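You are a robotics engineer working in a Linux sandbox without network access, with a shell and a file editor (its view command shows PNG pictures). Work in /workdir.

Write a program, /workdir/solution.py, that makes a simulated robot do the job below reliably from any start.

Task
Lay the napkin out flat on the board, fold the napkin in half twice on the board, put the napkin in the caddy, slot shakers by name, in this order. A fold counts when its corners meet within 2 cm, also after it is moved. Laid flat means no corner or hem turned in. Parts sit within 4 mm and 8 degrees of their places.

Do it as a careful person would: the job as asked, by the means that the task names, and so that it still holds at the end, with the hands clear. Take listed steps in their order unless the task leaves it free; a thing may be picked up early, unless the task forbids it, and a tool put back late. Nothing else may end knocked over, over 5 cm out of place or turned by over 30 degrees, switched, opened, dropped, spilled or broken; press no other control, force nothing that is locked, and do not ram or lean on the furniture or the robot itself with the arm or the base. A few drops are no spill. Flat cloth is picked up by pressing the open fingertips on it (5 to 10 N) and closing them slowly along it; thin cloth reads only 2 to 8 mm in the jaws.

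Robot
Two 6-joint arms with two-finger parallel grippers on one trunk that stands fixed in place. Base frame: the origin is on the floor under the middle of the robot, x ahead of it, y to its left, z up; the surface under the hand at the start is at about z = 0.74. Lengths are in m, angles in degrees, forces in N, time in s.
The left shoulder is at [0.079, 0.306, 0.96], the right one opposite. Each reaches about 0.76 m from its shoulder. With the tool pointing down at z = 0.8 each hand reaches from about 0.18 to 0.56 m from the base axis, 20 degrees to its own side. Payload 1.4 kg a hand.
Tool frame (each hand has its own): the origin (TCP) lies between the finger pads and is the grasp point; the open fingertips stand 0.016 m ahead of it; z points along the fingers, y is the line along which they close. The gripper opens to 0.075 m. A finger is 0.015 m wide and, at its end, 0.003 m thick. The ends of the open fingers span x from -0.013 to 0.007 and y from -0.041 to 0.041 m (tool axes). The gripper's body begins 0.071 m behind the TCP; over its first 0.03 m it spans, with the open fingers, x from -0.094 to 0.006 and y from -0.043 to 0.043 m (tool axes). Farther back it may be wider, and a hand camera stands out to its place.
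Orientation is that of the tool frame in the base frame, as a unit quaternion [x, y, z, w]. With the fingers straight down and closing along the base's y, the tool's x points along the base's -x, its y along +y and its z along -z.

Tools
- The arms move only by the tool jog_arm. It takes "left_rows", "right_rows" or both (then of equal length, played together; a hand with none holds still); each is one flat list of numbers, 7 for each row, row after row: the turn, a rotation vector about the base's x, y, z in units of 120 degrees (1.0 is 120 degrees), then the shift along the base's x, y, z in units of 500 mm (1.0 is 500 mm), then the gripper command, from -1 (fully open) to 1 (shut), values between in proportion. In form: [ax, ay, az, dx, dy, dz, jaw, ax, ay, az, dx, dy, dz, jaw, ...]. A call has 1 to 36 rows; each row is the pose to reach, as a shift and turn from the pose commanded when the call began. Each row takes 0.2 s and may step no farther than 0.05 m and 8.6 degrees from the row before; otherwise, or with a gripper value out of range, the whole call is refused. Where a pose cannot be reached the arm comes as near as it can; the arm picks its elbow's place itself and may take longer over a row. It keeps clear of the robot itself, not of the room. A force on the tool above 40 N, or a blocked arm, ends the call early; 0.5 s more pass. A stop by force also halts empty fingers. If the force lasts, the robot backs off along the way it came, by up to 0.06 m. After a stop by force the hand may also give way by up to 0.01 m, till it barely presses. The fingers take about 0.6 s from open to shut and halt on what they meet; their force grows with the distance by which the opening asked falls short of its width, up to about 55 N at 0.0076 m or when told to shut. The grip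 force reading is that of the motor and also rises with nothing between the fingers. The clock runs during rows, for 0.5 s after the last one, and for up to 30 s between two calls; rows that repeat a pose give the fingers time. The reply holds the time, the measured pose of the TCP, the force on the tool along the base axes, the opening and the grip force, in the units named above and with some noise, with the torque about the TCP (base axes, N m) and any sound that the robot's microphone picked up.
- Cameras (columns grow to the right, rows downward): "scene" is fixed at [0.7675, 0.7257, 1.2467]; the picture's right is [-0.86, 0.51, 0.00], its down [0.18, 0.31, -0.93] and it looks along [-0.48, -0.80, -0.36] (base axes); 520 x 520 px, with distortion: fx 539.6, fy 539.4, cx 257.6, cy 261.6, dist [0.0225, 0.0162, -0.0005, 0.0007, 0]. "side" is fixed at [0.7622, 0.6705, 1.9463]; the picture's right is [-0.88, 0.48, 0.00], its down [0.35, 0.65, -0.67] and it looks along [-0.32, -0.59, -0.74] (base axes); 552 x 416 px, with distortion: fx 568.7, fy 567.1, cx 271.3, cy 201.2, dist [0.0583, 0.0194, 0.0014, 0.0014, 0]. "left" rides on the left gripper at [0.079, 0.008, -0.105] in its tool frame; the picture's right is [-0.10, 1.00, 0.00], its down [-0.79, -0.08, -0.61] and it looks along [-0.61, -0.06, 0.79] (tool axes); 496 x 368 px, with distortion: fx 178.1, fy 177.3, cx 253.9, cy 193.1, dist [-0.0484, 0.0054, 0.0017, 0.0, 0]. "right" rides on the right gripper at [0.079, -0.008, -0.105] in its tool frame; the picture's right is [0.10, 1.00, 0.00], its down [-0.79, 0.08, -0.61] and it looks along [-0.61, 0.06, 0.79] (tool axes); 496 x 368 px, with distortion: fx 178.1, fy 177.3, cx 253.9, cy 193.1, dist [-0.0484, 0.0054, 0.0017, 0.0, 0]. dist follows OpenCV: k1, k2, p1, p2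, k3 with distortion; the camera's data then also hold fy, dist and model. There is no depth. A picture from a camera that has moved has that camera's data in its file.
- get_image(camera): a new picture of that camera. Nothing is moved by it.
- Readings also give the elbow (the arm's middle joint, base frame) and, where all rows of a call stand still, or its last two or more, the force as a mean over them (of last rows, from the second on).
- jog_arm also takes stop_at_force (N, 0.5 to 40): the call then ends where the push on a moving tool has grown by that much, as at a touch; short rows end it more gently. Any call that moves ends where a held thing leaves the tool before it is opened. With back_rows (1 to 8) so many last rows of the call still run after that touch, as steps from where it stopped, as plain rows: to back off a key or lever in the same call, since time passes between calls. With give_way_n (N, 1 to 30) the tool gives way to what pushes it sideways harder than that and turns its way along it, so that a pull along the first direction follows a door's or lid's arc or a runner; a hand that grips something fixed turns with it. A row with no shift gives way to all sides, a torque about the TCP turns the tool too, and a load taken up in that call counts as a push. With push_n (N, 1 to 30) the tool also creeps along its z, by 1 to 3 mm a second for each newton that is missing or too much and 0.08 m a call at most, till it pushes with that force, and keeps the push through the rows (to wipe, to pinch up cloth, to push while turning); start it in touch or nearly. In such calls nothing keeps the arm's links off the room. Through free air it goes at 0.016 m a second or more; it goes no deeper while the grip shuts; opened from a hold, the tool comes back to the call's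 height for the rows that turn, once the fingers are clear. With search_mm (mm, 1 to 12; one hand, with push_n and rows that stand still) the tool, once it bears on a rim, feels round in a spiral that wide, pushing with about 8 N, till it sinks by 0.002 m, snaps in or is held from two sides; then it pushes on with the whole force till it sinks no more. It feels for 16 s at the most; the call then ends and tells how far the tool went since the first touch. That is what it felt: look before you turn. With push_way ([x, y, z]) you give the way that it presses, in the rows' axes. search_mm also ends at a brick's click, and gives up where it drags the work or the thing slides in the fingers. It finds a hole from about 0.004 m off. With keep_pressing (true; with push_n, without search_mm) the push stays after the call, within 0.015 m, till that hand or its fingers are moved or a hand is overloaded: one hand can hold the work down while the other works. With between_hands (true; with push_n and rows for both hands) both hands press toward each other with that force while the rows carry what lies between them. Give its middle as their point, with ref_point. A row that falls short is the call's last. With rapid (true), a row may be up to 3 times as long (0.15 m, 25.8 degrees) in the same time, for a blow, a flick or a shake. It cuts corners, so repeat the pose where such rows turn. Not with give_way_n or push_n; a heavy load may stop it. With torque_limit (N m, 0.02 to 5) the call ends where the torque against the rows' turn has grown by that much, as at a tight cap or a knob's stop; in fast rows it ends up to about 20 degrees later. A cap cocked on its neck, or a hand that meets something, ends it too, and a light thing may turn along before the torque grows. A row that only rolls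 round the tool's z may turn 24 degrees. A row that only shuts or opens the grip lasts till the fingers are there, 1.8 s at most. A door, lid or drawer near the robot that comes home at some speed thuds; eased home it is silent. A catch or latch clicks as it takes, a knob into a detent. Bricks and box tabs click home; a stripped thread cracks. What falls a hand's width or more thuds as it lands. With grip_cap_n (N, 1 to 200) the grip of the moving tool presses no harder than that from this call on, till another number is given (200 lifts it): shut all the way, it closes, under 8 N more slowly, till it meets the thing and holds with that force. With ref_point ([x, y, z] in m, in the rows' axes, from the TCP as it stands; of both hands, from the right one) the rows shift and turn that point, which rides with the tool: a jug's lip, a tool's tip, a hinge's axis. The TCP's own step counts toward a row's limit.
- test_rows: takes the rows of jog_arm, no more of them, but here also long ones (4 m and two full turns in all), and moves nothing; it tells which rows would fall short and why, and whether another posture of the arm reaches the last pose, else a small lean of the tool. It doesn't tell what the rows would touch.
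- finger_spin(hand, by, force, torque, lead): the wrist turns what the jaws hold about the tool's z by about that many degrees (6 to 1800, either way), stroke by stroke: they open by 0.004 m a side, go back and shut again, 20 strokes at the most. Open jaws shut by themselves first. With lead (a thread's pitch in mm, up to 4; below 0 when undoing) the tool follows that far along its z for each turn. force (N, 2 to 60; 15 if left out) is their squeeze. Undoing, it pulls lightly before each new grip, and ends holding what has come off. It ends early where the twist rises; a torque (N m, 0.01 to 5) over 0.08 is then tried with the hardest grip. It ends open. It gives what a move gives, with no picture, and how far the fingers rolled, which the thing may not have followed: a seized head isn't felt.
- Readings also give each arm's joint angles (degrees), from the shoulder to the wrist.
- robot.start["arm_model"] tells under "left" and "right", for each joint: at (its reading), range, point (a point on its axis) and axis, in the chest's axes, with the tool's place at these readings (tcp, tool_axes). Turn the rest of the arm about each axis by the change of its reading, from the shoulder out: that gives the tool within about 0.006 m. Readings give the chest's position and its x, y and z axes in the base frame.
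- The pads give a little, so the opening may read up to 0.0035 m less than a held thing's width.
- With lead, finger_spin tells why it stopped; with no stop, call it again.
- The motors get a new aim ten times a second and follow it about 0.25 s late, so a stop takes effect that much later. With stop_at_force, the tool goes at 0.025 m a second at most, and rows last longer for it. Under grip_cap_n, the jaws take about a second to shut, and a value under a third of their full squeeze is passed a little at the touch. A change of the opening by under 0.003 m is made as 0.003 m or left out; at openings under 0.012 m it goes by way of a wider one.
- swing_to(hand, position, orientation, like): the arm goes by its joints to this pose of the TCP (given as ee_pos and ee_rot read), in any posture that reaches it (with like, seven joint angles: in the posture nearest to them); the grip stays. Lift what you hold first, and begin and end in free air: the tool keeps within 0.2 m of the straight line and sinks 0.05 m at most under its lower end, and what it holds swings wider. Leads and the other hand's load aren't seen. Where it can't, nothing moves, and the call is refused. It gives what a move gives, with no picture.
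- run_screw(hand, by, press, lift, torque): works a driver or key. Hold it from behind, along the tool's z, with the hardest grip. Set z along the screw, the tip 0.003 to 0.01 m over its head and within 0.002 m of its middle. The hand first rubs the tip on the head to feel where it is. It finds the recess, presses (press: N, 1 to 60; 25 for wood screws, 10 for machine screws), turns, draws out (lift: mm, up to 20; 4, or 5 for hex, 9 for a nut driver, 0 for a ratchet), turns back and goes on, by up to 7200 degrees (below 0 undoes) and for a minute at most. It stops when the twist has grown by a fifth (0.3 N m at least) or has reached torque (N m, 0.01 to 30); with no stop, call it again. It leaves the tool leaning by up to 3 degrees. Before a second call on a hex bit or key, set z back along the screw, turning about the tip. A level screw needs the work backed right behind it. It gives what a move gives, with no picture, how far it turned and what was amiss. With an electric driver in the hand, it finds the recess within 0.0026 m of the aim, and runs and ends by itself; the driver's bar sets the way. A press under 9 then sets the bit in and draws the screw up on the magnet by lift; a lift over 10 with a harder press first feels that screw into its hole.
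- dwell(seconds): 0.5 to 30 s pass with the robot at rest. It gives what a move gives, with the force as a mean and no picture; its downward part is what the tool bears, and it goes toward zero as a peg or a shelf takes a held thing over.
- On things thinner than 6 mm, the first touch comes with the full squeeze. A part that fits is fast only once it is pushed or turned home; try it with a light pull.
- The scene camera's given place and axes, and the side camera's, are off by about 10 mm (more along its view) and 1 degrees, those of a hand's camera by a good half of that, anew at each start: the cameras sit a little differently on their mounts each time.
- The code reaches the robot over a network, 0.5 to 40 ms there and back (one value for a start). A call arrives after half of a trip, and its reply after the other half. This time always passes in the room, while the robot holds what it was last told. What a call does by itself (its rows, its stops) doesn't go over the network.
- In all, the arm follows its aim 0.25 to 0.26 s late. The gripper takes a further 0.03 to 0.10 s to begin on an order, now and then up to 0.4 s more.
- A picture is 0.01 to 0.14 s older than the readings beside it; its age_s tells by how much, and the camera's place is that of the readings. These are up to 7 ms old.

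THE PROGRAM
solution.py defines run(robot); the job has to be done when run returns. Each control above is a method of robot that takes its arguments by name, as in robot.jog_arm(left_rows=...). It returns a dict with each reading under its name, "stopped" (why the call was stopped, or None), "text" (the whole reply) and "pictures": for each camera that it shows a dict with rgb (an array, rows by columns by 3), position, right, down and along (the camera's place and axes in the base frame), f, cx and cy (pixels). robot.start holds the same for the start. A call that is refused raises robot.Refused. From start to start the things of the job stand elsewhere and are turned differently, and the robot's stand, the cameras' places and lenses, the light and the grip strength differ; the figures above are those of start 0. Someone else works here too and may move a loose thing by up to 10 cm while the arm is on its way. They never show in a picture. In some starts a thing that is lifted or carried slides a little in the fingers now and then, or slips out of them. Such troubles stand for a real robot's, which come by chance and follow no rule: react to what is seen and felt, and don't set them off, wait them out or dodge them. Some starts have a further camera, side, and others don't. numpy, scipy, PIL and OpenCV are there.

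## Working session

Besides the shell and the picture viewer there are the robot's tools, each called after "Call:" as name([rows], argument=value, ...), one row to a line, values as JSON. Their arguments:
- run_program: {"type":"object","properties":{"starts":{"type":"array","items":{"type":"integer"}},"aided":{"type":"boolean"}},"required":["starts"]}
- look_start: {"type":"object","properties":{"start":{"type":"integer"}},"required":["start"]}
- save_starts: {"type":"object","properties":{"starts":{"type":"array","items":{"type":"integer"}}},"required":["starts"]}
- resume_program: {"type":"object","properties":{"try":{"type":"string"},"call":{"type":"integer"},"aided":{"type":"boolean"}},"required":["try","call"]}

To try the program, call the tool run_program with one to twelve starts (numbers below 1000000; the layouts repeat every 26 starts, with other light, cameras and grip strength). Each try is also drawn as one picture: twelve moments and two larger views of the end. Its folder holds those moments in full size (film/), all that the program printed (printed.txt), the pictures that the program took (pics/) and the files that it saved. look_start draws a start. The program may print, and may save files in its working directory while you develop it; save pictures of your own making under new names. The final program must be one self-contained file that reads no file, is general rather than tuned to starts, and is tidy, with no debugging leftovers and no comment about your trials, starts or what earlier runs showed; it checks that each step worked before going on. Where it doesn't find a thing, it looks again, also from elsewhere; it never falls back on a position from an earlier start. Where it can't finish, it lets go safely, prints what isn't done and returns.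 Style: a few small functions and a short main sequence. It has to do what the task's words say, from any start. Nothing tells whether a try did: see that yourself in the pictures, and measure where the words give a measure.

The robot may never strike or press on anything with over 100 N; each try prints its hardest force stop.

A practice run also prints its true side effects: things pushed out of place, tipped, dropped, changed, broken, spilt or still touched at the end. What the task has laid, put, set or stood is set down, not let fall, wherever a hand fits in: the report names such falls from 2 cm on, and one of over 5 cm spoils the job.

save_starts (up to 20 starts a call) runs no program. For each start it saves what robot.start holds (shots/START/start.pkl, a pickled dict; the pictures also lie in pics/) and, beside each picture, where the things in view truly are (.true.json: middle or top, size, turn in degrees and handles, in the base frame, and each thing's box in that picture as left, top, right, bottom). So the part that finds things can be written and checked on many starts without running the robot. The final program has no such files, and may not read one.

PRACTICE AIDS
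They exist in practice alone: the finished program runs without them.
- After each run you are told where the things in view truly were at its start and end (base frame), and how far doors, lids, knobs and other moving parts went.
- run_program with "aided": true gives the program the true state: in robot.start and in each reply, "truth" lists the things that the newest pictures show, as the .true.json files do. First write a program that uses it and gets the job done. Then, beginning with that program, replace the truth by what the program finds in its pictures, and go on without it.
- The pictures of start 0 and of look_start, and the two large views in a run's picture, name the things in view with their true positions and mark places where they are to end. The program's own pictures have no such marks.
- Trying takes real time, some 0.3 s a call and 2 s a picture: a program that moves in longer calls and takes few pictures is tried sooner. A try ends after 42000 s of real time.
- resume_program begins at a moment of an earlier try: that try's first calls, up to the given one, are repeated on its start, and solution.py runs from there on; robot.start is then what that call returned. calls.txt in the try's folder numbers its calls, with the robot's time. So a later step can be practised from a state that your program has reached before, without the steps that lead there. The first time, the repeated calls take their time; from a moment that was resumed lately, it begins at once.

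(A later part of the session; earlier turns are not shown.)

```bash
cd /workdir; cat parts/10_geometry.py parts/40_rig.py
```

```text
"""Lay a napkin flat, fold it twice, put it in the caddy and slot the shakers by name."""
import cv2
import numpy as np
from scipy import ndimage
from scipy.optimize import linear_sum_assignment
from scipy.spatial.transform import Rotation

HANDS = ("left", "right")
AHEAD, LEFT, UP = np.eye(3)
TABLE_Z = 0.74
BOARD_SIZE = np.array([0.38, 0.40, 0.022])
CADDY_SIZE = np.array([0.33, 0.26, 0.03])
COMPARTMENT_SIZE = np.array([0.246, 0.243])
COMPARTMENT_MIDDLE = np.array([-0.036, 0.0, 0.006])
NAPKIN_SIDE = 0.318
CORNER_SIGNS = np.array([[1, 1, 0], [-1, 1, 0], [-1, -1, 0], [1, -1, 0]])      # anticlockwise from the far left
BOARD_Z = TABLE_Z + BOARD_SIZE[2]
CLEAR_Z = 0.88                                     # fingertips at this height pass over everything
PLATFORM_EDGE = np.array([0.165, 0.0, 0.875])      # the upper front edge of the robot's own platform
FULL_OPENING = 0.075
TIP = np.array([0.0, 0.0, 0.016])                  # between the fingertips, in tool axes
FINGER_POINT = np.array([0.004, 0.039, 0.016])     # the point of an open finger that its camera sees
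CAMERA_PLACE = np.array([0.079, 0.0, -0.105])


class Unfinished(Exception):
    """A step could not be done."""


# ---------------------------------------------------------------- geometry

def unit(v):
    v = np.asarray(v, float)
    return v / (np.linalg.norm(v, axis=-1, keepdims=True) + 1e-12)


def at_height(xy, z):
    return np.array([xy[0], xy[1], z])


def turn(rotvec):
    return cv2.Rodrigues(np.asarray(rotvec, float))[0]


def rotvec_of(R):
    return Rotation.from_matrix(R).as_rotvec()


def direction(degrees):
    return np.array([np.cos(np.radians(degrees)), np.sin(np.radians(degrees)), 0.0])


def heading_of(v):
    return np.degrees(np.arctan2(v[1], v[0]))


def wrap(degrees, period=360):
    return (degrees + period / 2) % period - period / 2


def pose(position, R=None):
    T = np.eye(4)
    T[:3, 3] = position
    if R is not None:
        T[:3, :3] = R
    return T


def apply(T, points):
    return np.asarray(points, float) @ T[:3, :3].T + T[:3, 3]


def shifted(T, step):
    return pose(T[:3, 3] + step, T[:3, :3])


def nudged(T, twist):
    return pose(T[:3, 3] + twist[:3], turn(twist[3:]) @ T[:3, :3])


def leaned(T, rotvec):
    """The tool turned about its fingertips."""
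    R = turn(rotvec) @ T[:3, :3]
    return pose(apply(T, TIP) - R @ TIP, R)


def yawed(degrees):
    return turn(np.radians(degrees) * UP)


def tool_pose(point, heading, tilt=0.0, held=TIP):
    """The tool with its point `held` at `point`, its fingers leaning by `tilt` toward `heading`."""
    R = yawed(heading) @ turn([0, -np.radians(tilt), 0]) @ np.diag([-1.0, 1.0, -1.0])
    return pose(point - R @ held, R)


class Arm:
    """The kinematics of one arm, with the errors by which it differs from its readings."""

    JOINTS = [0, 1, 3, 4, 5, 6]
    # Spread of: joint offsets, sag of three joints, shift and lean of the base, shift and turn of the camera.
    ERROR_SPREAD = np.r_[np.radians([1, 1, 1, 2, 2, 2.5]), [0.02, 0.02, 0.05], [0.006] * 3, [0.008, 0.015],
                         [0.006, 0.006, 0.015], [0.012] * 3]

    def __init__(self, model, chest):
        self.home = np.radians(model["at"])[self.JOINTS]
        self.limits = np.radians(model["range"])[self.JOINTS]
        self.limits[2, 0] = np.radians(33)          # a straighter elbow makes the arm unsteady
        self.points = np.array(model["point"])[self.JOINTS] + chest
        self.axes = unit(np.array(model["axis"])[self.JOINTS])
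        self.tool = pose(np.add(model["tcp"], chest), Rotation.from_matrix(np.transpose(model["tool_axes"])).as_matrix())
        self.base = self.points[0]

    def chain(self, q):
        T, points, axes = np.eye(4), [], []
        for point, axis, angle in zip(self.points, self.axes, q - self.home):
            points.append(apply(T, point))
            axes.append(T[:3, :3] @ axis)
            R = turn(axis * angle)
            T = T @ pose(point - R @ point, R)
        return T @ self.tool, np.array(points), np.array(axes)

    def correction(self, q, errors):
        """The transform from the tool's pose as read to its true pose."""
        read, points, axes = self.chain(q)
        lever = ((points[5] + 0.05 * read[:3, 2] - points[1:4]) * np.cross(axes[1:4], UP)).sum(1)
        true = self.chain(q + errors[:6] + np.r_[0, errors[6:9] * lever, 0, 0])[0]
        R = turn([errors[12], errors[13], 0])
        return pose(self.base - R @ self.base + errors[9:12], R) @ true @ np.linalg.inv(read)

    def solve(self, target, margin=0.03):
        """Joint angles for a pose, and by how far (m) they miss it."""
        offset = target[:3, 3] - self.base
        q = np.array([np.arctan2(offset[1], offset[0]) * self.axes[0, 2], 0.4, 1.4, 1.0, 1.57, 0.0])
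        for _ in range(30):
            T, points, axes = self.chain(q)
            error = np.r_[target[:3, 3] - T[:3, 3], 0.2 * rotvec_of(target[:3, :3] @ T[:3, :3].T)]
            jacobian = np.vstack([np.cross(axes, T[:3, 3] - points).T, 0.2 * axes.T])
            step = np.linalg.solve(jacobian.T @ jacobian + 2e-4 * np.eye(6), jacobian.T @ error)
            moved = np.clip(q + step * min(1, 0.6 / (np.abs(step).max() + 1e-9)), *(self.limits + [margin, -margin]).T)
            if np.abs(moved - q).max() < 1e-3:
                break
            q = moved
        return q, np.linalg.norm(error)


# ---------------------------------------------------------------- moving and looking

MOST_ROWS = 36


def twist_between(A, B):
    return np.r_[B[:3, 3] - A[:3, 3], rotvec_of(B[:3, :3] @ A[:3, :3].T)]


def rows_of(steps):
    """Each hand's steps of (shift and turn, opening) in the units of the robot's rows."""
    return {hand + "_rows": [float(value) for twist, opening in hand_steps for value in
                             (*np.degrees(twist[3:]) / 120, *twist[:3] / 0.5, 1 - 2 * min(opening / FULL_OPENING, 1))]
            for hand, hand_steps in steps.items()}


def other(hand):
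    return HANDS[hand == "left"]


def side_of(hand):
    return 1 if hand == "left" else -1


class Rig:
    """The robot, commanded and read in true poses."""

    def __init__(self, robot):
        self.robot, self.reading = robot, robot.start
        self.world = World(robot.start)
        self.openings = {hand: robot.start[hand + "_finger_gap"] for hand in HANDS}
        self.loads = {}                             # points round what a hand holds, in its tool axes
        self.aims = {}                              # the pose, as read, that each hand was last sent to
        self.busy = set()                           # hands that hold cloth
        self.whites = {name: white_of(View(picture)) for name, picture in robot.start["pictures"].items()}

    def joints(self, hand):
        return np.radians(self.reading[hand + "_joint angles"])[Arm.JOINTS]

    def read_pose(self, hand):
        return pose(self.reading[hand + "_ee_pos"], Rotation.from_quat(self.reading[hand + "_ee_rot"]).as_matrix())

    def tool(self, hand):
        return self.world.correction(hand, self.joints(hand)) @ self.read_pose(hand)

    def tip(self, hand):
        return apply(self.tool(hand), TIP)

    def gap(self, hand):
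        return self.reading[hand + "_finger_gap"]

    def bearing(self, hand, point):
        return heading_of(np.subtract(point[:2], self.world.arms[hand].base[:2]))

    def distance(self, hand, point):
        return np.linalg.norm(np.subtract(point[:2], self.world.arms[hand].base[:2]))

    def as_read(self, hand, target):
        """The reading that belongs to a true pose."""
        return np.linalg.inv(self.world.correction(hand, self.world.arms[hand].solve(target)[0])) @ target

    def reaches(self, hand, target):
        return self.world.arms[hand].solve(self.as_read(hand, target), 0.06)[1] < 0.001

    def eased(self, hand, target):
        """The pose, leaned about the fingertips by as little as brings it within reach and clear of the arm's base."""
        tip = apply(target, TIP)
        outward = direction(self.bearing(hand, tip))
        axis, crowding = np.cross(outward, UP), min((0.21 - self.distance(hand, tip)) / 0.05, 1)
        if crowding > 0 and tip[2] < 0.92:
            return leaned(target, -axis * max(np.radians(24) * crowding + np.arcsin(target[:3, 2] @ outward), 0))
        poses = (leaned(target, axis * lean) for lean in np.radians(np.arange(0, 85, 3)))
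        return next((T for T in poses if self.reaches(hand, T)), target)

    def allows(self, hand, target):
        """Whether the hand can take this pose without leaning."""
        return self.reaches(hand, target) and np.allclose(self.eased(hand, target), target)

    def jog(self, steps, **options):
        """Plays rows of (shift and turn, opening) for each hand; returns why they ended early, if they did."""
        self.openings.update({hand: hand_steps[-1][1] for hand, hand_steps in steps.items()})
        self.reading = self.robot.jog_arm(**rows_of(steps), **options)
        return self.reading["stopped"]

    def outset(self, hand, taut):
        """The pose from which a move is reckoned: it makes up for what the last one fell short by, but not along taut cloth."""
        T = self.read_pose(hand)
        return T if taut is None else shifted(T, taut * (taut @ (self.aims[hand] - T)[:3, 3]))

    def route(self, paths, speed, taut):
        """Each hand's poses, as read, at the outset and after each row of the way through its path."""
        paths = {hand: [self.outset(hand, taut)] +
                 [self.as_read(hand, self.eased(hand, T)) for T in np.reshape(path, (-1, 4, 4))] for hand, path in paths.items()}
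        poses = {hand: path[:1] for hand, path in paths.items()}
        for k in range(1, len(next(iter(paths.values())))):
            legs = {hand: path[k - 1:k + 1] for hand, path in paths.items()}
            count = max(max(np.linalg.norm(twist_between(A, B)[:3]) / (0.2 * speed),
                            np.linalg.norm(twist_between(A, B)[3:]) / 0.135) for A, B in legs.values())
            for hand, (A, B) in legs.items():
                poses[hand] += [nudged(A, share * twist_between(A, B)) for share in np.linspace(0, 1, int(count) + 2)[1:]]
        return poses

    def steps_along(self, route):
        return {hand: [(twist_between(poses[0], T), self.openings[hand]) for T in poses[1:]] for hand, poses in route.items()}

    def go(self, paths, speed=0.2, taut=None, **options):
        """Moves the hands together through their poses; returns why the move was stopped, if it was."""
        route = self.route(paths, speed, taut)
        for first in range(0, len(next(iter(route.values()))) - 1, MOST_ROWS):
            part = {hand: poses[first:first + MOST_ROWS + 1] for hand, poses in route.items()}
            self.aims.update({hand: poses[-1] for hand, poses in part.items()})
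            if self.jog(self.steps_along(part), **options):
                return self.reading["stopped"]
            if "out of reach" in self.reading["text"] and any(
                    np.linalg.norm((self.read_pose(hand) - poses[-1])[:3, 3]) > 0.02 for hand, poses in part.items()):
                return "out of reach"
        return None

    def have_room(self, paths, taut=None):
        """Whether the arms can follow these paths without meeting the robot or each other."""
        route = {hand: poses[:MOST_ROWS + 1] for hand, poses in self.route(paths, 0.2, taut).items()}
        return "would meet" not in self.robot.test_rows(**rows_of(self.steps_along(route)))["text"]

    def settle(self, targets, tolerance=0.0015, tries=3):
        """Takes out what the joints' friction leaves of a move."""
        for _ in range(tries):
            off = {hand: T for hand, T in targets.items() if np.linalg.norm((self.tool(hand) - T)[:3, 3]) > tolerance}
            if not off or self.go(off):
                break

    def grip(self, openings, rows=1, wait=0, **options):
        """Changes the openings evenly over so many rows, with the hands at rest."""
        steps = {hand: [(np.zeros(6), value) for value in
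                        np.r_[[self.openings[hand]] * wait, np.linspace(self.openings[hand], opening, rows + 1)[1:]]]
                 for hand, opening in openings.items()}
        return self.jog(steps, **options)

    def rise(self, hands, height, speed=0.15):
        """Lifts the fingertips of these hands straight up to this height."""
        low = {hand: height - self.tip(hand)[2] for hand in hands if self.tip(hand)[2] < height - 0.005}
        return low and self.go({hand: shifted(self.tool(hand), step * UP) for hand, step in low.items()}, speed)

    def rest_pose(self, hand):
        heading = 45 * side_of(hand)
        return tool_pose(at_height(self.world.arms[hand].base + 0.3 * direction(heading), 0.97), heading)

    def travel(self, targets, height=CLEAR_Z):
        """Takes hands to their poses above all that stands on the table; a free hand without one makes way."""
        hands, paths = [hand for hand in HANDS if hand not in self.busy], {}
        self.rise(hands, height)
        for hand in hands:
            T = targets.get(hand, self.rest_pose(hand))
            above = self.eased(hand, shifted(T, max(height - apply(T, TIP)[2], 0) * UP))
            paths[hand] = [self.halfway(hand, above), above, T]
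        return self.go(paths)

    def halfway(self, hand, target):
        """The pose halfway to the target, with the wrist turned the way that its joints allow."""
        arm = self.world.arms[hand]
        R = arm.chain((self.joints(hand) + arm.solve(target)[0]) / 2)[0][:3, :3]
        return pose((self.tip(hand) + apply(target, TIP)) / 2 - R @ TIP, R)

    def nearer(self, point):
        return min(HANDS, key=lambda hand: self.distance(hand, point))

    def view_of(self, name, picture):
        view = View(picture)
        view.rgb /= self.whites[name]
        return view

    def picture(self, hand, margin):
        """A picture from a hand's camera, posed as far as the arm's errors are known."""
        view = self.view_of(hand, self.robot.get_image(camera=hand)["pictures"][hand])
        view.given_pose, view.tool_in_camera = view.pose, np.linalg.inv(view.pose) @ self.read_pose(hand)
        view.pose = view.pose @ self.world.mount(hand)
        view.hide_gripper(self.read_pose(hand), self.gap(hand), margin)
        if hand in self.loads:
            view.hide(apply(self.read_pose(hand), self.loads[hand]), 8)
        view.pose = self.world.correction(hand, self.joints(hand)) @ view.pose
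        return view

    def look(self, hand, rough=False):
        """A picture from a hand's camera, with its true pose."""
        view = self.picture(hand, 10 if rough else 3)
        view.edge_counts = self.world.register(hand, view, self.joints(hand), rough)
        view.tool = view.pose @ np.linalg.inv(self.world.mount(hand)) @ view.tool_in_camera
        return view

    def viewing_pose(self, hand, point, height, heading):
        """A pose from which the hand's camera sees the point well clear of the fingers."""
        for tilt in range(0, 50, 5):
            for z in (height, height - 0.03):
                T = tool_pose(at_height(point, z), heading, tilt, held=np.zeros(3))
                ray, camera = T[:3, :3] @ unit([-0.25, 0, 0.97]), apply(T, CAMERA_PLACE)
                T = shifted(T, point - camera - ray * (point[2] - camera[2]) / ray[2])
                T = shifted(T, max(PLATFORM_EDGE[0] + 0.02 - apply(T, CAMERA_PLACE)[0], 0) * AHEAD)
                if self.reaches(hand, T):
                    return T
        return T

    def look_at(self, hand, point, height, heading, rough=False):
        self.travel({hand: self.viewing_pose(hand, point, height, heading)})
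        return self.look(hand, rough)


def board_top(rig):
    return shifted(rig.world.frame("board"), BOARD_SIZE[2] * UP)


def compartment(rig):
    return rig.world.frame("caddy") @ pose(COMPARTMENT_MIDDLE)


def place_roughly(rig, views):
    """Finds the board under the napkin and the caddy beside it; returns whether both were found."""
    napkin = find_checks(views)
    board = None if napkin is None else find_rectangle(views, is_board, BOARD_SIZE, napkin, 0.15)
    caddy = None if board is None else find_rectangle(views, is_caddy, CADDY_SIZE, board, 0.55)
    if caddy is not None:
        rig.world.reset("board", board)
        rig.world.reset("caddy", caddy)
    return caddy is not None


def survey(rig):
    """Finds board and caddy, and calibrates both arms on them."""
    views = [rig.view_of(name, picture) for name, picture in rig.robot.start["pictures"].items()]
    for aim in ((0.42, 0.2), (0.42, -0.2), (0.42, 0.45), (0.42, -0.5), None):
        if place_roughly(rig, views):
            break
        if aim is None:
            raise Unfinished("board and caddy are not to be seen")
        hand = rig.nearer(aim)
        rig.travel({hand: rig.viewing_pose(hand, at_height(aim, BOARD_Z), 1.0, 0)})
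        views.append(rig.picture(hand, 10))
    first = rig.nearer(board_top(rig)[:3, 3])
    for hand in (first, other(first)):
        middle = board_top(rig)[:3, 3]
        bearing = rig.bearing(hand, middle)
        rig.travel({hand: rig.viewing_pose(hand, middle, 1.0, 0.7 * bearing)})
        if hand == first:
            place_roughly(rig, [rig.picture(hand, 10)] + views[:1])
        seen = [rig.look(hand, rough=True), rig.look_at(hand, middle, 0.93, bearing / 2 - 35, rough=True)]
        rig.world.register_fingers(hand, seen[0], np.max([view.rgb.max(2) for view in seen], axis=0))
        rig.look_at(hand, middle, 0.95, bearing / 2 + 35)
```

```bash
cd /workdir; cat parts/62_folds.py
```

```text
# ---------------------------------------------------------------- folding

HEM_X = 0.255                                      # a hem nearer to the robot than this is hard to pinch
# The way of the held hem, ahead and up from where it is to end: the cloth hangs free, then its lower half is laid down.
HANGING = np.array([-0.09, 0, 0.335])
LANDING = np.array([[-0.065, 0, 0.3], [0.005, 0, 0.255], [0.07, 0, 0.195], [0.145, 0, 0.125]])
TURNED_BACK = np.array([0.1, 0, 0.1])
LOWERING = np.array([[[0.07, 0, 0.082], [0.038, 0, 0.058]], [[0.015, 0, 0.03], [0, 0, 0.012]]])
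FLIP_HEIGHT = 0.115
FLIP_REACH = 0.66                                  # how far from its base a leaning hand can still hold a corner


def push_away(rig, napkin):
    """Slides the flat napkin till both hands have room at its near hem; returns it as it lies."""
    for _ in range(3):
        short = HEM_X - napkin.corners[1:3, 0].min()
        if short < 0.01:
            break
        start = onto_board(rig, napkin.side_middle(3) - 0.07 * AHEAD, short + 0.03)
        stroke(rig, start, start + (short + 0.01) * AHEAD)
        napkin = see_napkin(rig)
    return napkin


def hem_frame(left, right):
    """The frame at the middle of a near hem, from its corners."""
    return pose((left + right) / 2, yawed(heading_of(left - right) - 90))


def grips_at(rig, frame, tips):
    """The hands as they are turned now, in the axes of this frame, with their fingertips at these points of it."""
    turns = {hand: frame[:3, :3].T @ rig.tool(hand)[:3, :3] for hand in tips}
    return {hand: pose(tips[hand] - R @ TIP, R) for hand, R in turns.items()}


def paths_through(stations):
    """The hands' paths through stations, each a frame and the two hands' poses in it."""
    return {hand: [frame @ grips[hand] for frame, grips in stations] for hand in HANDS}


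def move_hem(rig, stations, speed, taut=None):
    if rig.go(paths_through(stations), speed, taut) or not holds_cloth(rig, HANDS):
        raise Unfinished("the napkin was lost while it was being folded")


def lower_half(rig, hands):
    """That part of the held napkin which lies on the board."""
    below = napkin_on_board(rig, [rig.look(hand) for hand in hands])
    if below is None:
        raise Unfinished("the lower half of the napkin is not to be seen")
    return below


def lower_hem(rig):
    below = lower_half(rig, HANDS)
    return hem_frame(below.farthest(direction(135)), below.farthest(direction(-135)))


def drape(rig, grips):
    """Lets the held napkin hang and lays its lower half well on the board; returns the frame of that half's hem."""
    middle = board_top(rig)[:3, 3]
    wished = at_height([max(middle[0] - 0.129, 0.345), middle[1]], BOARD_Z)
    place, way_up = wished.copy(), []
    for _ in range(3):
        move_hem(rig, [(pose(place + step), grips) for step in (*way_up, HANGING, *LANDING, TURNED_BACK)], 0.1, LEFT)
        hem = lower_hem(rig)
        astray = hem[1, 3] - wished[1]
        log("astray", round(astray * 1000))
        if abs(astray) < 0.028:
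            break
        place[1], way_up = place[1] - astray, [np.array([0.08, 0, 0.17]), np.array([0.01, 0, 0.26])]
    return hem


def eased_grips(rig, grips):
    """The grips moved toward each other till the hem between them is just slack."""
    wished = np.linalg.norm(apply(grips["left"], TIP) - apply(grips["right"], TIP))
    closer = max(wished - np.linalg.norm(rig.tip("left") - rig.tip("right")), 0) + 0.003
    log("slack1", round(closer * 1000))
    return {hand: shifted(T, -side_of(hand) * closer / 2 * LEFT) for hand, T in grips.items()}


def first_fold(rig, napkin, depth):
    """Lifts the flat napkin by its near corners and lays it down doubled; returns whether it was picked up."""
    left, right = napkin.corners[1:3]
    hem = hem_frame(left, right)
    # The weave gives differently at the two corners: the left is pushed in along its diagonal, the right pleated.
    pinches = {"left": hem_pinch(left, hem[:3, :3] @ direction(135), depth, 45, 0),
               "right": pleat(right, hem[:3, :3] @ direction(45), 45, 0.012, 0.045)}
    try:
        if not pick_up(rig, pinches):
            return False
        grips = grips_at(rig, hem, {"left": [0.66 * depth, 0.161 - 0.7 * depth, 0], "right": [0.0045, -0.148, 0]})
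        move_hem(rig, [(hem @ pose([0.04, 0, 0.17]), grips)], 0.1)
        hem = drape(rig, grips)
        grips = eased_grips(rig, grips)
        move_hem(rig, [(hem @ pose(step), grips) for step in LOWERING[0]], 0.06, LEFT)
        hem = lower_hem(rig)
        move_hem(rig, [(hem @ pose(step), grips) for step in LOWERING[1]], 0.06)
        rig.settle({hand: hem @ pose(LOWERING[1, 1]) @ T for hand, T in grips.items()}, 0.002, tries=1); probe("placed")
    finally:
        let_go(rig, pinches)
    return True


def fold_once(rig):
    """Lays the napkin flat and folds it in half, open toward the robot; returns it as it lies."""
    for depth in (0.027, 0.033, 0.027, 0.036, 0.03, 0.036):
        if first_fold(rig, push_away(rig, lay_flat(rig)), depth):
            TAG[0] = "strip"; strip = see_napkin(rig); result(rig, "strip")
            if strip.measures(NAPKIN_SIDE / 2, NAPKIN_SIDE):
                return strip
    raise Unfinished("the napkin is not folded in half")


class Flip:
    """Turning one end of the doubled napkin over onto the other like a page; `side` is 1 to the left, -1 to the right."""

    def __init__(self, rig, strip):
        self.rig, self.pinches = rig, {}
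        self.side = PAR.get("side") or (-1 if rig.distance("right", strip.corners[1]) < 0.69 else 1); log("side", self.side)
        self.near, self.far = HANDS[::self.side]
        self.corners = strip.corners[[1, 0] if self.side < 0 else [2, 3]]
        self.yaw = hem_frame(strip.corners[:2].mean(0), strip.corners[2:].mean(0))[:3, :3]

    def step(self, ahead, along, up):
        return np.array([ahead, self.side * along, up])

    def near_grip(self, turned, lean, toward=25):
        """The near hand about its fingertips; it turns so that the held corner ends up pointing outward."""
        upright = tool_pose(np.zeros(3), self.side * (90 * turned - 45))
        return leaned(upright, np.radians(lean) * np.cross(direction(-self.side * toward), UP))

    def move(self, steps, far_tip, speed, taut=None):
        """Takes the held end through steps of (frame, share of the near hand's turn, of the far one's)."""
        for lean in (32, 39, 46):
            stations = [(frame, {self.near: self.near_grip(near_turned, lean),
                                 self.far: tool_pose(far_tip, self.side * (45 - 75 * far_turned))})
                        for frame, near_turned, far_turned in steps]
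            if self.rig.have_room(paths_through(stations), taut):
                break
            log("no room at", lean)
        move_hem(self.rig, stations, speed, taut)

    def take_open_corner(self):
        outward = self.yaw @ unit(self.step(-1, -1, 0))
        self.pinches[self.near] = hem_pinch(self.corners[0], outward, PAR["d"], -45 * self.side, 0.002)
        return pick_up(self.rig, self.pinches, 0.012)

    def take_closed_corner(self):
        """Leans the near hand out of the way and takes the other corner; returns whether it is held."""
        rig, hand, outward = self.rig, self.far, self.yaw @ unit(self.step(1, -1, 0))
        rig.go({self.near: pose(at_height(rig.tip(self.near), BOARD_Z + 0.012), self.yaw) @ self.near_grip(0, 32)}, 0.1)
        for depth in (0.027, 0.031, 0.035):
            rig.travel({hand: shifted(hem_pinch(self.corners[1], outward, depth, 45 * self.side).pose(rig, hand), 0.07 * UP)})
            seen = napkin_on_board(rig, [rig.look(hand)])
            if seen and np.linalg.norm(seen.farthest(outward) - self.corners[1]) < 0.045:
                self.corners[1] = seen.farthest(outward)
            pinch = {hand: hem_pinch(self.corners[1], outward, depth, 45 * self.side, 0.002)}
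            if pick_up(rig, pinch, 0.012):
                self.pinches.update(pinch)
                return True
            let_go(rig, pinch)
        return False

    def pull(self, start):
        """How far the cloth has to be drawn back for the far hand to reach the end of the flip."""
        def fits(pull):
            fold = apply(start, pull + self.step(-0.055, 0.07, 0))
            return not pull.any() or fold[0] > 0.255 and all_on_board(self.rig, [fold], 0.005)

        def overreach(pull):
            end = apply(start, pull + self.step(PAR["span"], 0.215, 0))
            return max(self.rig.distance(self.far, end) - FLIP_REACH, 0) + 0.1 * np.linalg.norm(pull)

        pulls = (self.step(-x, -y, 0) for x in np.arange(0, 0.061, 0.01) for y in np.arange(0, 0.121, 0.01))
        return min(filter(fits, pulls), key=overreach)

    def lift(self):
        """Lifts the held end, with the hem between the hands taut, till it has just tipped toward the other end."""
        start = pose(at_height(self.rig.tip(self.near), BOARD_Z), self.yaw)
        lead, pull = self.side * apply(np.linalg.inv(start), self.rig.tip(self.far))[1], self.pull(start); log("span", mm(apply(np.linalg.inv(start), self.rig.tip(self.far))), "pull", mm(pull))
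        steps = [(0.035 * UP, 0, 0), (0.075 * UP, 0.45, 0), (pull + FLIP_HEIGHT * UP, 1, 0), (pull + self.step(0, 0.06, FLIP_HEIGHT), 1, 0.3)]
        self.move([(start @ pose(step), *turned) for step, *turned in steps],
                  self.step(PAR["span"], np.clip(lead - PAR["lag"], -0.03, 0), 0.005), 0.1)

    def lower_end(self):
        """The frame at the open corner of the end that lies on the board."""
        below = lower_half(self.rig, [self.near])
        corner, closed = (below.farthest(self.yaw @ self.step(x, 1, 0)) for x in (-1, 1))
        hem = below.outline[np.abs(np.linalg.norm(below.outline - corner, axis=1) - 0.06) < 0.04]
        hem = hem[np.abs((hem - corner) @ unit(closed - corner)) < 0.02]
        yaws = [heading_of(closed - corner)] + ([heading_of(fit_line(hem)) + 90] if len(hem) > 30 else []); log("end yaws", np.round(wrap(np.array(yaws), 180)))
        return pose(corner, yawed(np.clip(np.mean(wrap(np.array(yaws), 180)), -20, 20)))

    def lay_over(self):
        """Carries the held end over to the other one; returns the frame in which the near hand is to end."""
        def above(short, height):
            return end @ pose(self.step(PAR["aim"][0], PAR["aim"][1] - short, height))

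        end, far_tip = self.lower_end(), PAR["span"] * AHEAD
        self.move([(above(0.1, FLIP_HEIGHT), 1, 0.7), (above(0.07, 0.097), 1, 1), (above(0.04, 0.065), 1, 1)], far_tip, 0.1, end[:3, 0]); probe("mid")
        corner = lower_half(self.rig, [self.near]).farthest(end[:3, :3] @ self.step(-1, 1, 0)); log("lower", mm(end[:3, 3] - board_top(self.rig)[:3, 3]), mm(corner - end[:3, 3]))
        if np.linalg.norm(corner - end[:3, 3]) < 0.03:
            end[:3, 3] = corner
        self.move([(above(0.015, 0.04), 1, 1), (above(0, 0.022), 1, 1)], far_tip, 0.07, end[:3, 0]); probe("low")
        return above(0, 0.018)

    def release(self, end):
        """The far hand brushes its corner out and leaves; the near one opens leaning and draws back along its fingers."""
        rig, near, far = self.rig, self.near, self.far
        rig.grip({far: 0.03}, rows=4)
        height = BOARD_Z + 0.015 * (1 + abs(rig.tool(far)[2, 1]))
        if PAR["brush"]: rig.go({far: shifted(rig.tool(far), self.step(0.01, PAR["brush"], height - rig.tip(far)[2]))}, 0.08)
        rig.go({far: [shifted(rig.tool(far), self.step(*step)) for step in ((0, 0, 0.045), (0.02, -0.13, 0.11))]}); probe("freeE"); relook(rig, near)
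        down = rig.eased(near, end @ self.near_grip(1, PAR["lean"], 45))
        rig.go({near: down}, 0.05)
        rig.settle({near: down}, tries=2); probe("downA"); snap2("downA", near)
        rig.grip({near: 0.03}, rows=4); probe("opened")
        rig.go({near: shifted(down, -0.05 * down[:3, 2])}, 0.08)


def second_fold(rig, strip):
    """Folds the doubled napkin over; returns whether it was picked up."""
    flip = Flip(rig, strip)
    if not all_on_board(rig, flip.corners, 0.015):
        step = max((onto_board(rig, corner, 0.032) - corner for corner in flip.corners), key=np.linalg.norm)
        start = strip.middle + unit(step) * [0.045, 0.09, 0]
        stroke(rig, start, start + step); log("slid", mm(step))
        return False
    try:
        if not flip.take_open_corner() or not flip.take_closed_corner():
            return False
        probe("heldE")
        flip.lift(); probe("top2"); snap2("top2", flip.near)
        flip.release(flip.lay_over())
    finally:
        let_go(rig, flip.pinches)
    return True


def fold_again(rig, strip):
    """Folds the doubled napkin in half once more; returns it as it lies."""
    for _ in range(5):
        folded = second_fold(rig, strip)
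        TAG[0] = "square" if folded else "again"; strip = see_napkin(rig); result(rig, TAG[0])
        if strip.measures(NAPKIN_SIDE / 2, NAPKIN_SIDE / 2):
            return strip
        if folded:
            break
    raise Unfinished("the napkin is not folded twice")


# ---------------------------------------------------------------- putting the napkin away

def in_compartment(rig, points, margin):
    local = apply(np.linalg.inv(compartment(rig)), points)
    return (np.abs(local[..., :2]) < COMPARTMENT_SIZE / 2 - margin).all()


def draw_into_caddy(rig, napkin):
    """Takes the folded napkin by its near right corner and draws it low over the rim into the caddy."""
    inside, outward = compartment(rig), direction(napkin.yaw - 135)
    corner = napkin.farthest(outward)
    hand = min(HANDS, key=lambda hand: max(rig.distance(hand, corner), rig.distance(hand, inside[:3, 3])))
    pinches = {hand: hem_pinch(corner, outward, 0.042, -45, 0.002)}
    try:
        if pick_up(rig, pinches, 0.022):
            probe("heldC")
            heading = pinches[hand].heading
            rig.go({hand: [tool_pose(at_height(rig.tip(hand), 0.795), heading),
                           tool_pose(apply(inside, [0.03, 0.15, 0.06]), -20), tool_pose(apply(inside, [0.025, 0.04, 0.06]), -20),
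                           tool_pose(apply(inside, [-0.025, -0.03, 0.04]), -40),
                           tool_pose(apply(inside, [-0.048, -0.055, 0.015]), heading)]}, 0.08); probe("carried")
    finally:
        let_go(rig, pinches)


def put_in_caddy(rig, napkin):
    for _ in range(4):
        if in_compartment(rig, napkin.middle, 0.03):
            start = at_height(napkin.middle, BOARD_Z)
            stroke(rig, start, at_height(compartment(rig)[:3, 3], BOARD_Z))
        else:
            draw_into_caddy(rig, napkin)
        napkin = see_napkin_at_caddy(rig); result(rig, "caddy")
        if in_compartment(rig, napkin.outline, -0.003):
            return
    raise Unfinished("the napkin is not in the caddy")
```

```bash
cd /workdir; cat exp/base.py exp/wrap.py dev/debug.py; cat exp/r2.py
```

```text
X, Y = np.eye(3)[:2]
START = int(os.getcwd().split("start")[-1].split("_")[0]) if "start" in os.getcwd() else 0
def state(rig, tag, cams=()):
    for c in cams or ("scene",):
        im = SPY[0].get_image(camera=c)["pictures"][c]["rgb"]
        if cams: cv2.imwrite("s%03d_%s_%s.png" % (SPY[0].n, tag, c), im[..., ::-1])
    C = truth("napkin", "own_corners"); B = truth("board", "top")
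    d = lambda i, j: int(round(1000 * np.linalg.norm(C[i] - C[j])))
    log("@" + tag, ((C - B) * 1000).round().astype(int).tolist(), "sides", [d(0, 1), d(1, 2), d(2, 3), d(3, 0)], "diag", [d(0, 2), d(1, 3)],
        "open", truth("napkin", "lies_open"), "top", int(1000 * (truth("napkin", "top_z") - BOARD_Z)))
    return C
def resumed(robot, run, k):
    import glob
    return restore(robot, sorted(glob.glob("/workdir/runs/%s_start%d/cp*.pkl" % (run, START)))[k], START)[0]
def variant():
    L = open("/workdir/tmp/queue.txt").read().split("\n"); open("/workdir/tmp/queue.txt", "w").write("\n".join(L[1:]))
    log("variant", L[0]); return eval("dict(" + L[0] + ")")
def spread(C):
    return int(1000 * max(np.linalg.norm(a - b) for a in C for b in C))

def truth_now(rig):
    SPY[0].get_image(camera="scene"); return truth("napkin", "own_corners")
def pairs(rig, tag):
    """corners relative to the board, in the order far-left, near-left, near-right, far-right of the flat napkin"""
    C = truth_now(rig)[[1, 2, 3, 0]]; D = ((C - board_top(rig)[:3, 3]) * 1000).round().astype(int)
    log("#" + tag, D.tolist(), "L", (D[0] - D[1]).tolist(), "R", (D[3] - D[2]).tolist(), "spread", spread(C)); return C
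AID = [True]
def note(rig, tag, views, napkin=None, point=None):
    C = None
    line = ""
    if SPY[0].truth:
        C = truth("napkin", "own_corners"); B = board_top(rig)[:3, 3]
        err = [int(1000 * np.linalg.norm((C - p)[:, :2], axis=1).min()) for p in napkin.corners] if napkin else None
        line = "z%s open %.2f err %s" % (((C - B)[:, 2] * 1000).round().astype(int), truth("napkin", "lies_open"), np.array(err))
    if napkin: log("@" + tag[:6], line, "A%.2f" % napkin.area, (napkin.sides() * 1000).astype(int), "b%s" % np.array([int(1000 * napkin.bluntness(k)) for k in range(4)]))
    pickle.dump(dict(views=[dict(v.__dict__, rgb=v.rgb.astype(np.float16), free=v.free.astype(np.uint8)) for v in views], state=rig.world.state, C=C, open=truth("napkin", "lies_open") if C is not None else 0), open("k%03d_%s.pkl" % (SPY[0].n, tag), "wb"))
    z = BOARD_Z if point is None else point[2]
    g = Grid(board_top(rig)[:3, 3] if point is None else point, (0.44, 0.44) if point is None else (0.3, 0.3), 0.001); P = [g.picture(v, z + 0.002) for v in views]
    w = [s * (1e-6 + np.exp(-np.linalg.norm(g.xy - v.place[:2] - [0.05, 0], axis=-1) / 0.01 + 20)) for (c, s), v in zip(P, views)]
    im = np.clip(sum(c * k[..., None] for (c, s), k in zip(P, w)) / (sum(w)[..., None] + 1e-12), 0, 255).astype(np.uint8)[..., ::-1].copy()
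    for c in [] if C is None else C: cv2.circle(im, tuple(int(k) for k in g.cell(c)[::-1]), 4, (0, 255, 0), 1)
    for c in napkin.corners if napkin else []: cv2.circle(im, tuple(int(k) for k in g.cell(c)[::-1]), 2, (255, 255, 0), -1)
    cv2.imwrite("s%03d_%s.png" % (SPY[0].n, tag), im[::-1, ::-1]); checkpoint(rig)
TAG = ["start"]
_nob = napkin_on_board
def napkin_on_board(rig, views):
    n = _nob(rig, views); RIG[:] = [rig]; note(rig, TAG[0], views, n); return n
_pick_up = pick_up
ROCK = []
def rocked(rig, axes): ROCK.append([round(float(a @ rig.reading[h + "_torque"]) * 100) for h, a in axes.items()] + [round(rig.reading[h + "_contact_force"][2]) for h in axes])
def pick_up(rig, pinches, *a, **k):
    ROCK[:] = []; ok = _pick_up(rig, pinches, *a, **k); log("rock", np.array(ROCK).T.tolist())
    log("pick", ok, [(h[0], "t%d" % round(np.degrees(np.arccos(-p.pose(rig, h)[2, 2]))), ((rig.tip(h) - p.middle - p.drift * p.bite)[:2] * 1000).round().astype(int).tolist(), rig.gap(h)) for h, p in pinches.items()])
    return ok
def tagged(name):
    f = globals()[name]
    def g(*a, **k):
        TAG[0] = name[:11]; return f(*a, **k)
    globals()[name] = g
for name in ("draw_corners_out", "unroll_corner", "first_fold", "push_away", "second_fold"): tagged(name)

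PAR = dict(d=0.03, span=0.135, lag=0.012, aim=(0.022, -0.015), brush=0.03, lean=45)
def mm(v): return (np.asarray(v) * 1000).round().astype(int).tolist()
def snap2(tag, cam="scene"):
    im = SPY[0].get_image(camera=cam)["pictures"][cam]
    if cam != "scene":
        return cv2.imwrite("s%03d_%s.png" % (SPY[0].n, tag), cv2.resize(im["rgb"][10:330, 94:414], (440, 440))[..., ::-1])
    v = View(im); u = v.project(truth("napkin", "own_corners").mean(0) + 0.02 * UP).astype(int)
    a = np.pad(im["rgb"], ((120, 120), (120, 120), (0, 0)))[u[1]:u[1] + 240, u[0]:u[0] + 240]
    if a.size: cv2.imwrite("s%03d_%s.png" % (SPY[0].n, tag), cv2.resize(a, (440, 440))[..., ::-1])
def probe(tag):
    rig = RIG[0]; snap2("p" + tag); C = truth("napkin", "own_corners"); B = board_top(rig)[:3, 3]
    log("#" + tag, ((C - B) * 1000).round().astype(int).tolist(), "tips", [((rig.tip(h) - B) * 1000).round().astype(int).tolist() for h in HANDS], [rig.gap(h) for h in HANDS]); return C
def result(rig, tag):
    C = truth_now(rig); D = ((C - board_top(rig)[:3, 3]) * 1000).round().astype(int)
    order = min(([0, 1, 2, 3], [0, 3, 1, 2], [0, 2, 1, 3]), key=lambda o: np.linalg.norm(D[o[0]] - D[o[1]]) + np.linalg.norm(D[o[2]] - D[o[3]]))
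    log("=" + tag, D.tolist(), "pairs", [(D[order[k]] - D[order[k + 1]]).tolist() for k in (0, 2)], "spread", spread(C), "open", truth("napkin", "lies_open"), "top", int(1000 * (truth("napkin", "top_z") - BOARD_Z)))

def shaker_truth(rig):
    SPY[0].get_image(camera="scene"); return {t["name"].split()[0]: t for t in SPY[0].truth if t["name"].endswith("shaker")}
def in_caddy(p):
    c = [t for t in SPY[0].truth + SPY[0].start.get("truth", []) if t["name"] == "caddy"][0]; o = np.array(c["top"]) + [0.036, 0, -0.006] if "top" in c else np.array(c["centre"]) - [0, 0, 0.015]
    return np.array(p) - o
def held_truth():
    S = [t for t in SPY[0].truth if t["name"].endswith("shaker")]
    t = max(S, key=lambda t: t["centre"][2]) if HELD[0] is None else ([t for t in S if t["name"].startswith(HELD[0])] or [None])[0]
    return t and (t["name"][:3], (in_caddy(t["centre"]) * 1000).round().astype(int).tolist(), t["tilt"])
HELD = [None]
def aligned(rig, hand, miss):
    if SPY[0].truth: log("  miss", (miss * 1000).round(1), "true", held_truth(), "gap", rig.gap(hand))
def pressed(rig, hand, h):
    snap2("pressed", hand)
    if SPY[0].truth: log("  pressed %.1f" % (h * 1000), "true", held_truth(), "F", rig.reading[hand + "_contact_force"])
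def taken(rig, hand, tilt, name):
    HELD[0] = name; log("taken", hand, tilt, name, hand and rig.gap(hand), hand and hand in rig.loads and (rig.loads[hand][8:].mean(0) * 1000).round(1)); checkpoint(rig)
_look = Rig.look
def look(self, hand, rough=False):
    v = _look(self, hand, rough)
    if TAG[0] == "shakers":
        pickle.dump(dict(view=dict(v.__dict__, rgb=v.rgb.astype(np.float16), free=v.free.astype(np.uint8)), state=self.world.state, hand=hand, truth=SPY[0].truth, load=self.loads.get(hand)), open("v%03d.pkl" % SPY[0].n, "wb"))
    return v
Rig.look = look
_cbp = cap_by_parallax
def cap_by_parallax(views, near):
    r = _cbp(views, near); log("  cap", None if r is None else ((r - near) * 1000).round(1), None if r is None else round(r[2], 3)); return r
def stage(rig, name, f, *a):
    try: return f(rig, *a)
    except Unfinished as e: log("UNFINISHED", name, e)
def saved_napkin(rig, run, call):
    import glob
    views = []
    for d in pickle.load(open(glob.glob("/workdir/runs/%s_start%d/k%03d_*.pkl" % (run, START, call))[0], "rb"))["views"]:
        v = View.__new__(View); v.__dict__.update(d, rgb=d["rgb"].astype(np.float32), free=d["free"].astype(np.float32)); views.append(v)
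    return _nob(rig, views)
def at_call(robot, run, call):
    rig = restore(robot, "/workdir/runs/%s_start%d/cp%03d.pkl" % (run, START, call), START)[0]; log("clock", time.strftime("%H:%M:%S")); return rig


# ---- development only
import pickle, os, time, sys, traceback
np.set_printoptions(suppress=True, linewidth=200, precision=3)
class Spy:
    def __init__(s, robot):
        s.r, s.start, s.Refused, s.n = robot, robot.start, robot.Refused, 0
        s.truth = robot.start.get("truth"); s.calls = []; s.t = 0; s.boards = [t for t in s.truth or [] if t["name"] == "board"]
    def __getattr__(s, name):
        def call(**kw):
            if s.t > CAP[0]: raise TimeoutError("cap")
            r = getattr(s.r, name)(**kw); s.n += 1; s.t = r.get("t", s.t)
            if r.get("truth"): s.truth = r["truth"]
            s.boards = s.boards or [t for t in s.truth or [] if t["name"] == "board"]
            if r.get("stopped"): log("STOPPED", r["stopped"])
            for k in r:
                if "out of reach" in k or "short" in k: log(k, r[k])
            s.calls.append((name, kw, {k: v for k, v in r.items() if k != "pictures"}))
            return r
        return call
SPY = [None]; CAP = [1500]
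def log(*a):
    with open("log.txt", "a") as f: print("[%d %.0fs]" % (SPY[0].n, SPY[0].t), *a, file=f)
def truth(name, key="centre"):
    v = np.array([t[key] for t in SPY[0].truth if t["name"] == name and key in t][0])
    if RIG and key in ("centre", "top", "own_corners", "corners"):
        b = [t for t in SPY[0].boards if "yaw" in t][0]
        v = apply(RIG[0].world.frame("board") @ np.linalg.inv(pose([*b.get("top", b.get("centre"))[:2], TABLE_Z], turn(np.radians(b["yaw"] + 90) * UP))), v)
    return v
RIG = []; LIGHT = [None]
def snap(tag, cams=("scene",)):
    for c in cams:
        if c in ("side",) and c not in SIDE: continue
        im = SPY[0].get_image(camera=c)["pictures"][c]["rgb"]
        cv2.imwrite("s%03d_%s_%s.png" % (SPY[0].n, tag, c), im[..., ::-1])
    t = [t for t in SPY[0].truth or [] if t["name"] == "napkin"]
    if t: log("snap", tag, t[0]["own_corners"], {k: v for k, v in t[0].items() if k not in ("own_corners", "corners", "name")})
SIDE = ["side"]
def keep(tag, obj):
    pickle.dump(obj.__dict__ if isinstance(obj, View) else obj, open("k%03d_%s.pkl" % (SPY[0].n, tag), "wb"))
def checkpoint(rig, **extra):
    pickle.dump(({k: v for k, v in rig.__dict__.items() if k not in ("robot", "world")}, rig.world.state, rig.world.covariance, dict(extra, start=LIGHT[0], boards=SPY[0].boards)), open("cp%03d.pkl" % SPY[0].n, "wb"))
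    log("checkpoint")
def restore(robot, path, start):
    class R0: pass
    d, state, covariance, extra = pickle.load(open(path, "rb"))
    r0 = R0(); r0.start = extra.get("start") or pickle.load(open("/workdir/shots/%d/start.pkl" % start, "rb")); LIGHT[0] = dict(r0.start, pictures={})
    rig = Rig(r0); rig.world.state, rig.world.covariance = state, covariance
    if extra.get("boards"): SPY[0].boards = extra["boards"]
    rig.__dict__.update(d); rig.robot = robot
    RIG[:] = [rig]
    if 'left_ee_pos' in robot.start: rig.reading = robot.start
    return rig, extra
def run(robot):
    SPY[0] = Spy(robot); LIGHT[0] = dict(robot.start, pictures={})
    try: experiment(SPY[0])
    except Exception: log(traceback.format_exc())
    finally: pickle.dump(SPY[0].calls, open("calls.pkl", "wb"))
def lean_toward(T, toward, angle):
    return leaned(T, np.cross(direction(toward), UP) * np.radians(angle))
def page_fold(rig, strip, V):
    s = V.get("s") or (1 if board_top(rig)[1, 3] >= 0 else -1)
    near, far = HANDS[::s]
    C = strip.corners
    A0, E0, A1, E1 = (C[2], C[3], C[1], C[0]) if s > 0 else (C[1], C[0], C[2], C[3])
    along = unit(A1 - A0 + E1 - E0); ahead = s * np.cross(along, UP); yaw = heading_of(ahead); inward = unit(along + ahead); back = unit(ahead - along)
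    kind, d = V["A"]
    if kind == "push": pa, turning, inset = hem_pinch(A0, -inward, d, -45 * s, 0.002), 90, 0.8 * d * back
    if kind == "hem":
        q = strip.outline[np.linalg.norm(strip.outline - (A0 + 0.012 * ahead), axis=1).argmin()]
        pa, turning, inset = hem_pinch(q, -along, d, 0, 0.002), 0, 0.012 * ahead - 0.8 * d * along
    if kind == "pleat": pa, turning, inset = pleat(A0, inward, -135 * s, 0.012, 0.045), 90, d * back
    pinches = {near: pa}
    if not pick_up(rig, pinches, 0.012): let_go(rig, pinches); return False
    probe("heldA"); snap2("heldA", near)
    a = at_height(rig.tip(near), BOARD_Z)
    def near_pose(point, t=0, more=0): return lean_toward(tool_pose(point, pa.heading + s * t * turning), yaw - (25 + 20 * more) * s, 32 + more * (V.get("lean", 32) - 32))
    rig.go({near: near_pose(a + 0.012 * UP)}, 0.1)
    rig.travel({far: shifted(hem_pinch(E0, back, 0.032, 45 * s).pose(rig, far), 0.07 * UP)})
    seen = napkin_on_board(rig, [rig.look(far)])
    if seen and np.linalg.norm(seen.farthest(back) - E0) < 0.045: E0 = seen.farthest(back)
    pe = pinches[far] = hem_pinch(E0, back, V.get("E", 0.027), 45 * s, 0.002)
    if not pick_up(rig, {far: pe}, 0.012): let_go(rig, pinches); return False
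    probe("heldE")
    span = (rig.tip(far) - a) * [1, 1, 0]; log("span", mm([span @ ahead, span @ along])); span = (span @ ahead) * ahead
    def poses(point, t, u):
        return {near: near_pose(point, t), far: tool_pose(point + span, pe.heading - s * u * V.get("eyaw", 75))}
    def move(steps, speed=0.1):
        P = [poses(*step) for step in steps]
        return rig.go({hand: [p[hand] for p in P] for hand in HANDS}, speed)
    pull = next((p for p in np.arange(0, 0.1, 0.01) if rig.distance(far, a + span + (0.23 - p) * along) < 0.66), 0.1); log("pull", pull)
    h = V.get("h", 0.115); top = a + h * UP - pull * along
    move([(a + 0.07 * UP, 0.4, 0), (top, 1, 0), (top + 0.05 * along, 1, 0.3)]); probe("top2"); snap2("top2", near)
    def lower_corner(hands):
        seen = napkin_on_board(rig, [rig.look(hand) for hand in hands]); return seen.farthest(-back)
    A1 = lower_corner(HANDS)
    def target(): return A1 + inset + 0.004 * back
    move([(target() - 0.12 * along + h * UP, 1, 0.7), (target() - 0.075 * along + (h - 0.018) * UP, 1, 1), (target() - 0.04 * along + 0.065 * UP, 1, 1)]); probe("mid")
    A2 = lower_corner([near]); log("lower", mm(A1 - board_top(rig)[:3, 3]), mm(A2 - A1))
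    if np.linalg.norm(A2 - A1) < 0.03: A1 = A2
    z = V.get("z", 0.018)
    move([(target() - 0.015 * along + 0.04 * UP, 1, 1), (target() + max(z, 0.022) * UP, 1, 1)], 0.07); probe("low")
    rig.grip({far: 0.03}, rows=4); rig.busy.discard(far)
    T = rig.tool(far); rig.go({far: [shifted(T, -0.03 * T[:3, 2] + 0.01 * along), shifted(T, 0.1 * UP + 0.02 * ahead - 0.1 * along)]}); probe("freeE")
    T = rig.eased(near, near_pose(target() + z * UP, 1, 1))
    rig.go({near: T}, 0.05); rig.settle({near: T}, tries=2); probe("downA"); snap2("downA", near); log("lean", round(np.degrees(np.arccos(-T[2, 2]))))
    rig.grip({near: 0.03}, rows=4); probe("opened")
    rig.go({near: shifted(T, -0.05 * T[:3, 2])}, 0.08); rig.busy.clear(); return True
def low_arc():
    global TURNED_BACK
    LANDING[-1] = [0.145, 0, 0.125]; TURNED_BACK = np.array([0.1, 0, 0.1]); LOWERING[:] = [[[0.07, 0, 0.082], [0.038, 0, 0.058]], [[0.015, 0, 0.03], [0, 0, 0.012]]]
VARIANTS = {3044: dict(A=("push", 0.023), low=1), 3070: dict(A=("push", 0.03), low=1), 3096: dict(A=("push", 0.038), low=1, E=0.035), 3122: dict(A=("pleat", 0.035), low=1, lean=45, z=0.028),
            2405: dict(A=("push", 0.023), low=1, E=0.022), 2431: dict(A=("push", 0.03)), 2457: dict(A=("hem", 0.02), low=1), 2483: dict(A=("pleat", 0.035), lean=45, z=0.028, E=0.022),
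            2378: dict(A=("push", 0.026), low=1, lean=45), 2404: dict(A=("push", 0.038), low=1), 2430: dict(A=("hem", 0.024), E=0.022), 2456: dict(A=("push", 0.019), low=1, lean=15)}
def experiment(robot):
    V = VARIANTS[START]; log("V", V); CAP[0] = 190
    if V.get("low"): low_arc()
    rig = Rig(robot); survey(rig); RIG[:] = [rig]
    n = lay_flat(rig); log("FLAT"); CAP[0] = 310
    while not first_fold(rig, push_away(rig, n)): n = lay_flat(rig)
    TAG[0] = "strip"; n = see_napkin(rig); result(rig, "strip")
    TAG[0] = "fold2"
    while not page_fold(rig, n, V): TAG[0] = "again"; n = see_napkin(rig); result(rig, "again")
    TAG[0] = "square"; n = see_napkin(rig); result(rig, "square"); log("clock", time.strftime("%H:%M:%S"))
```

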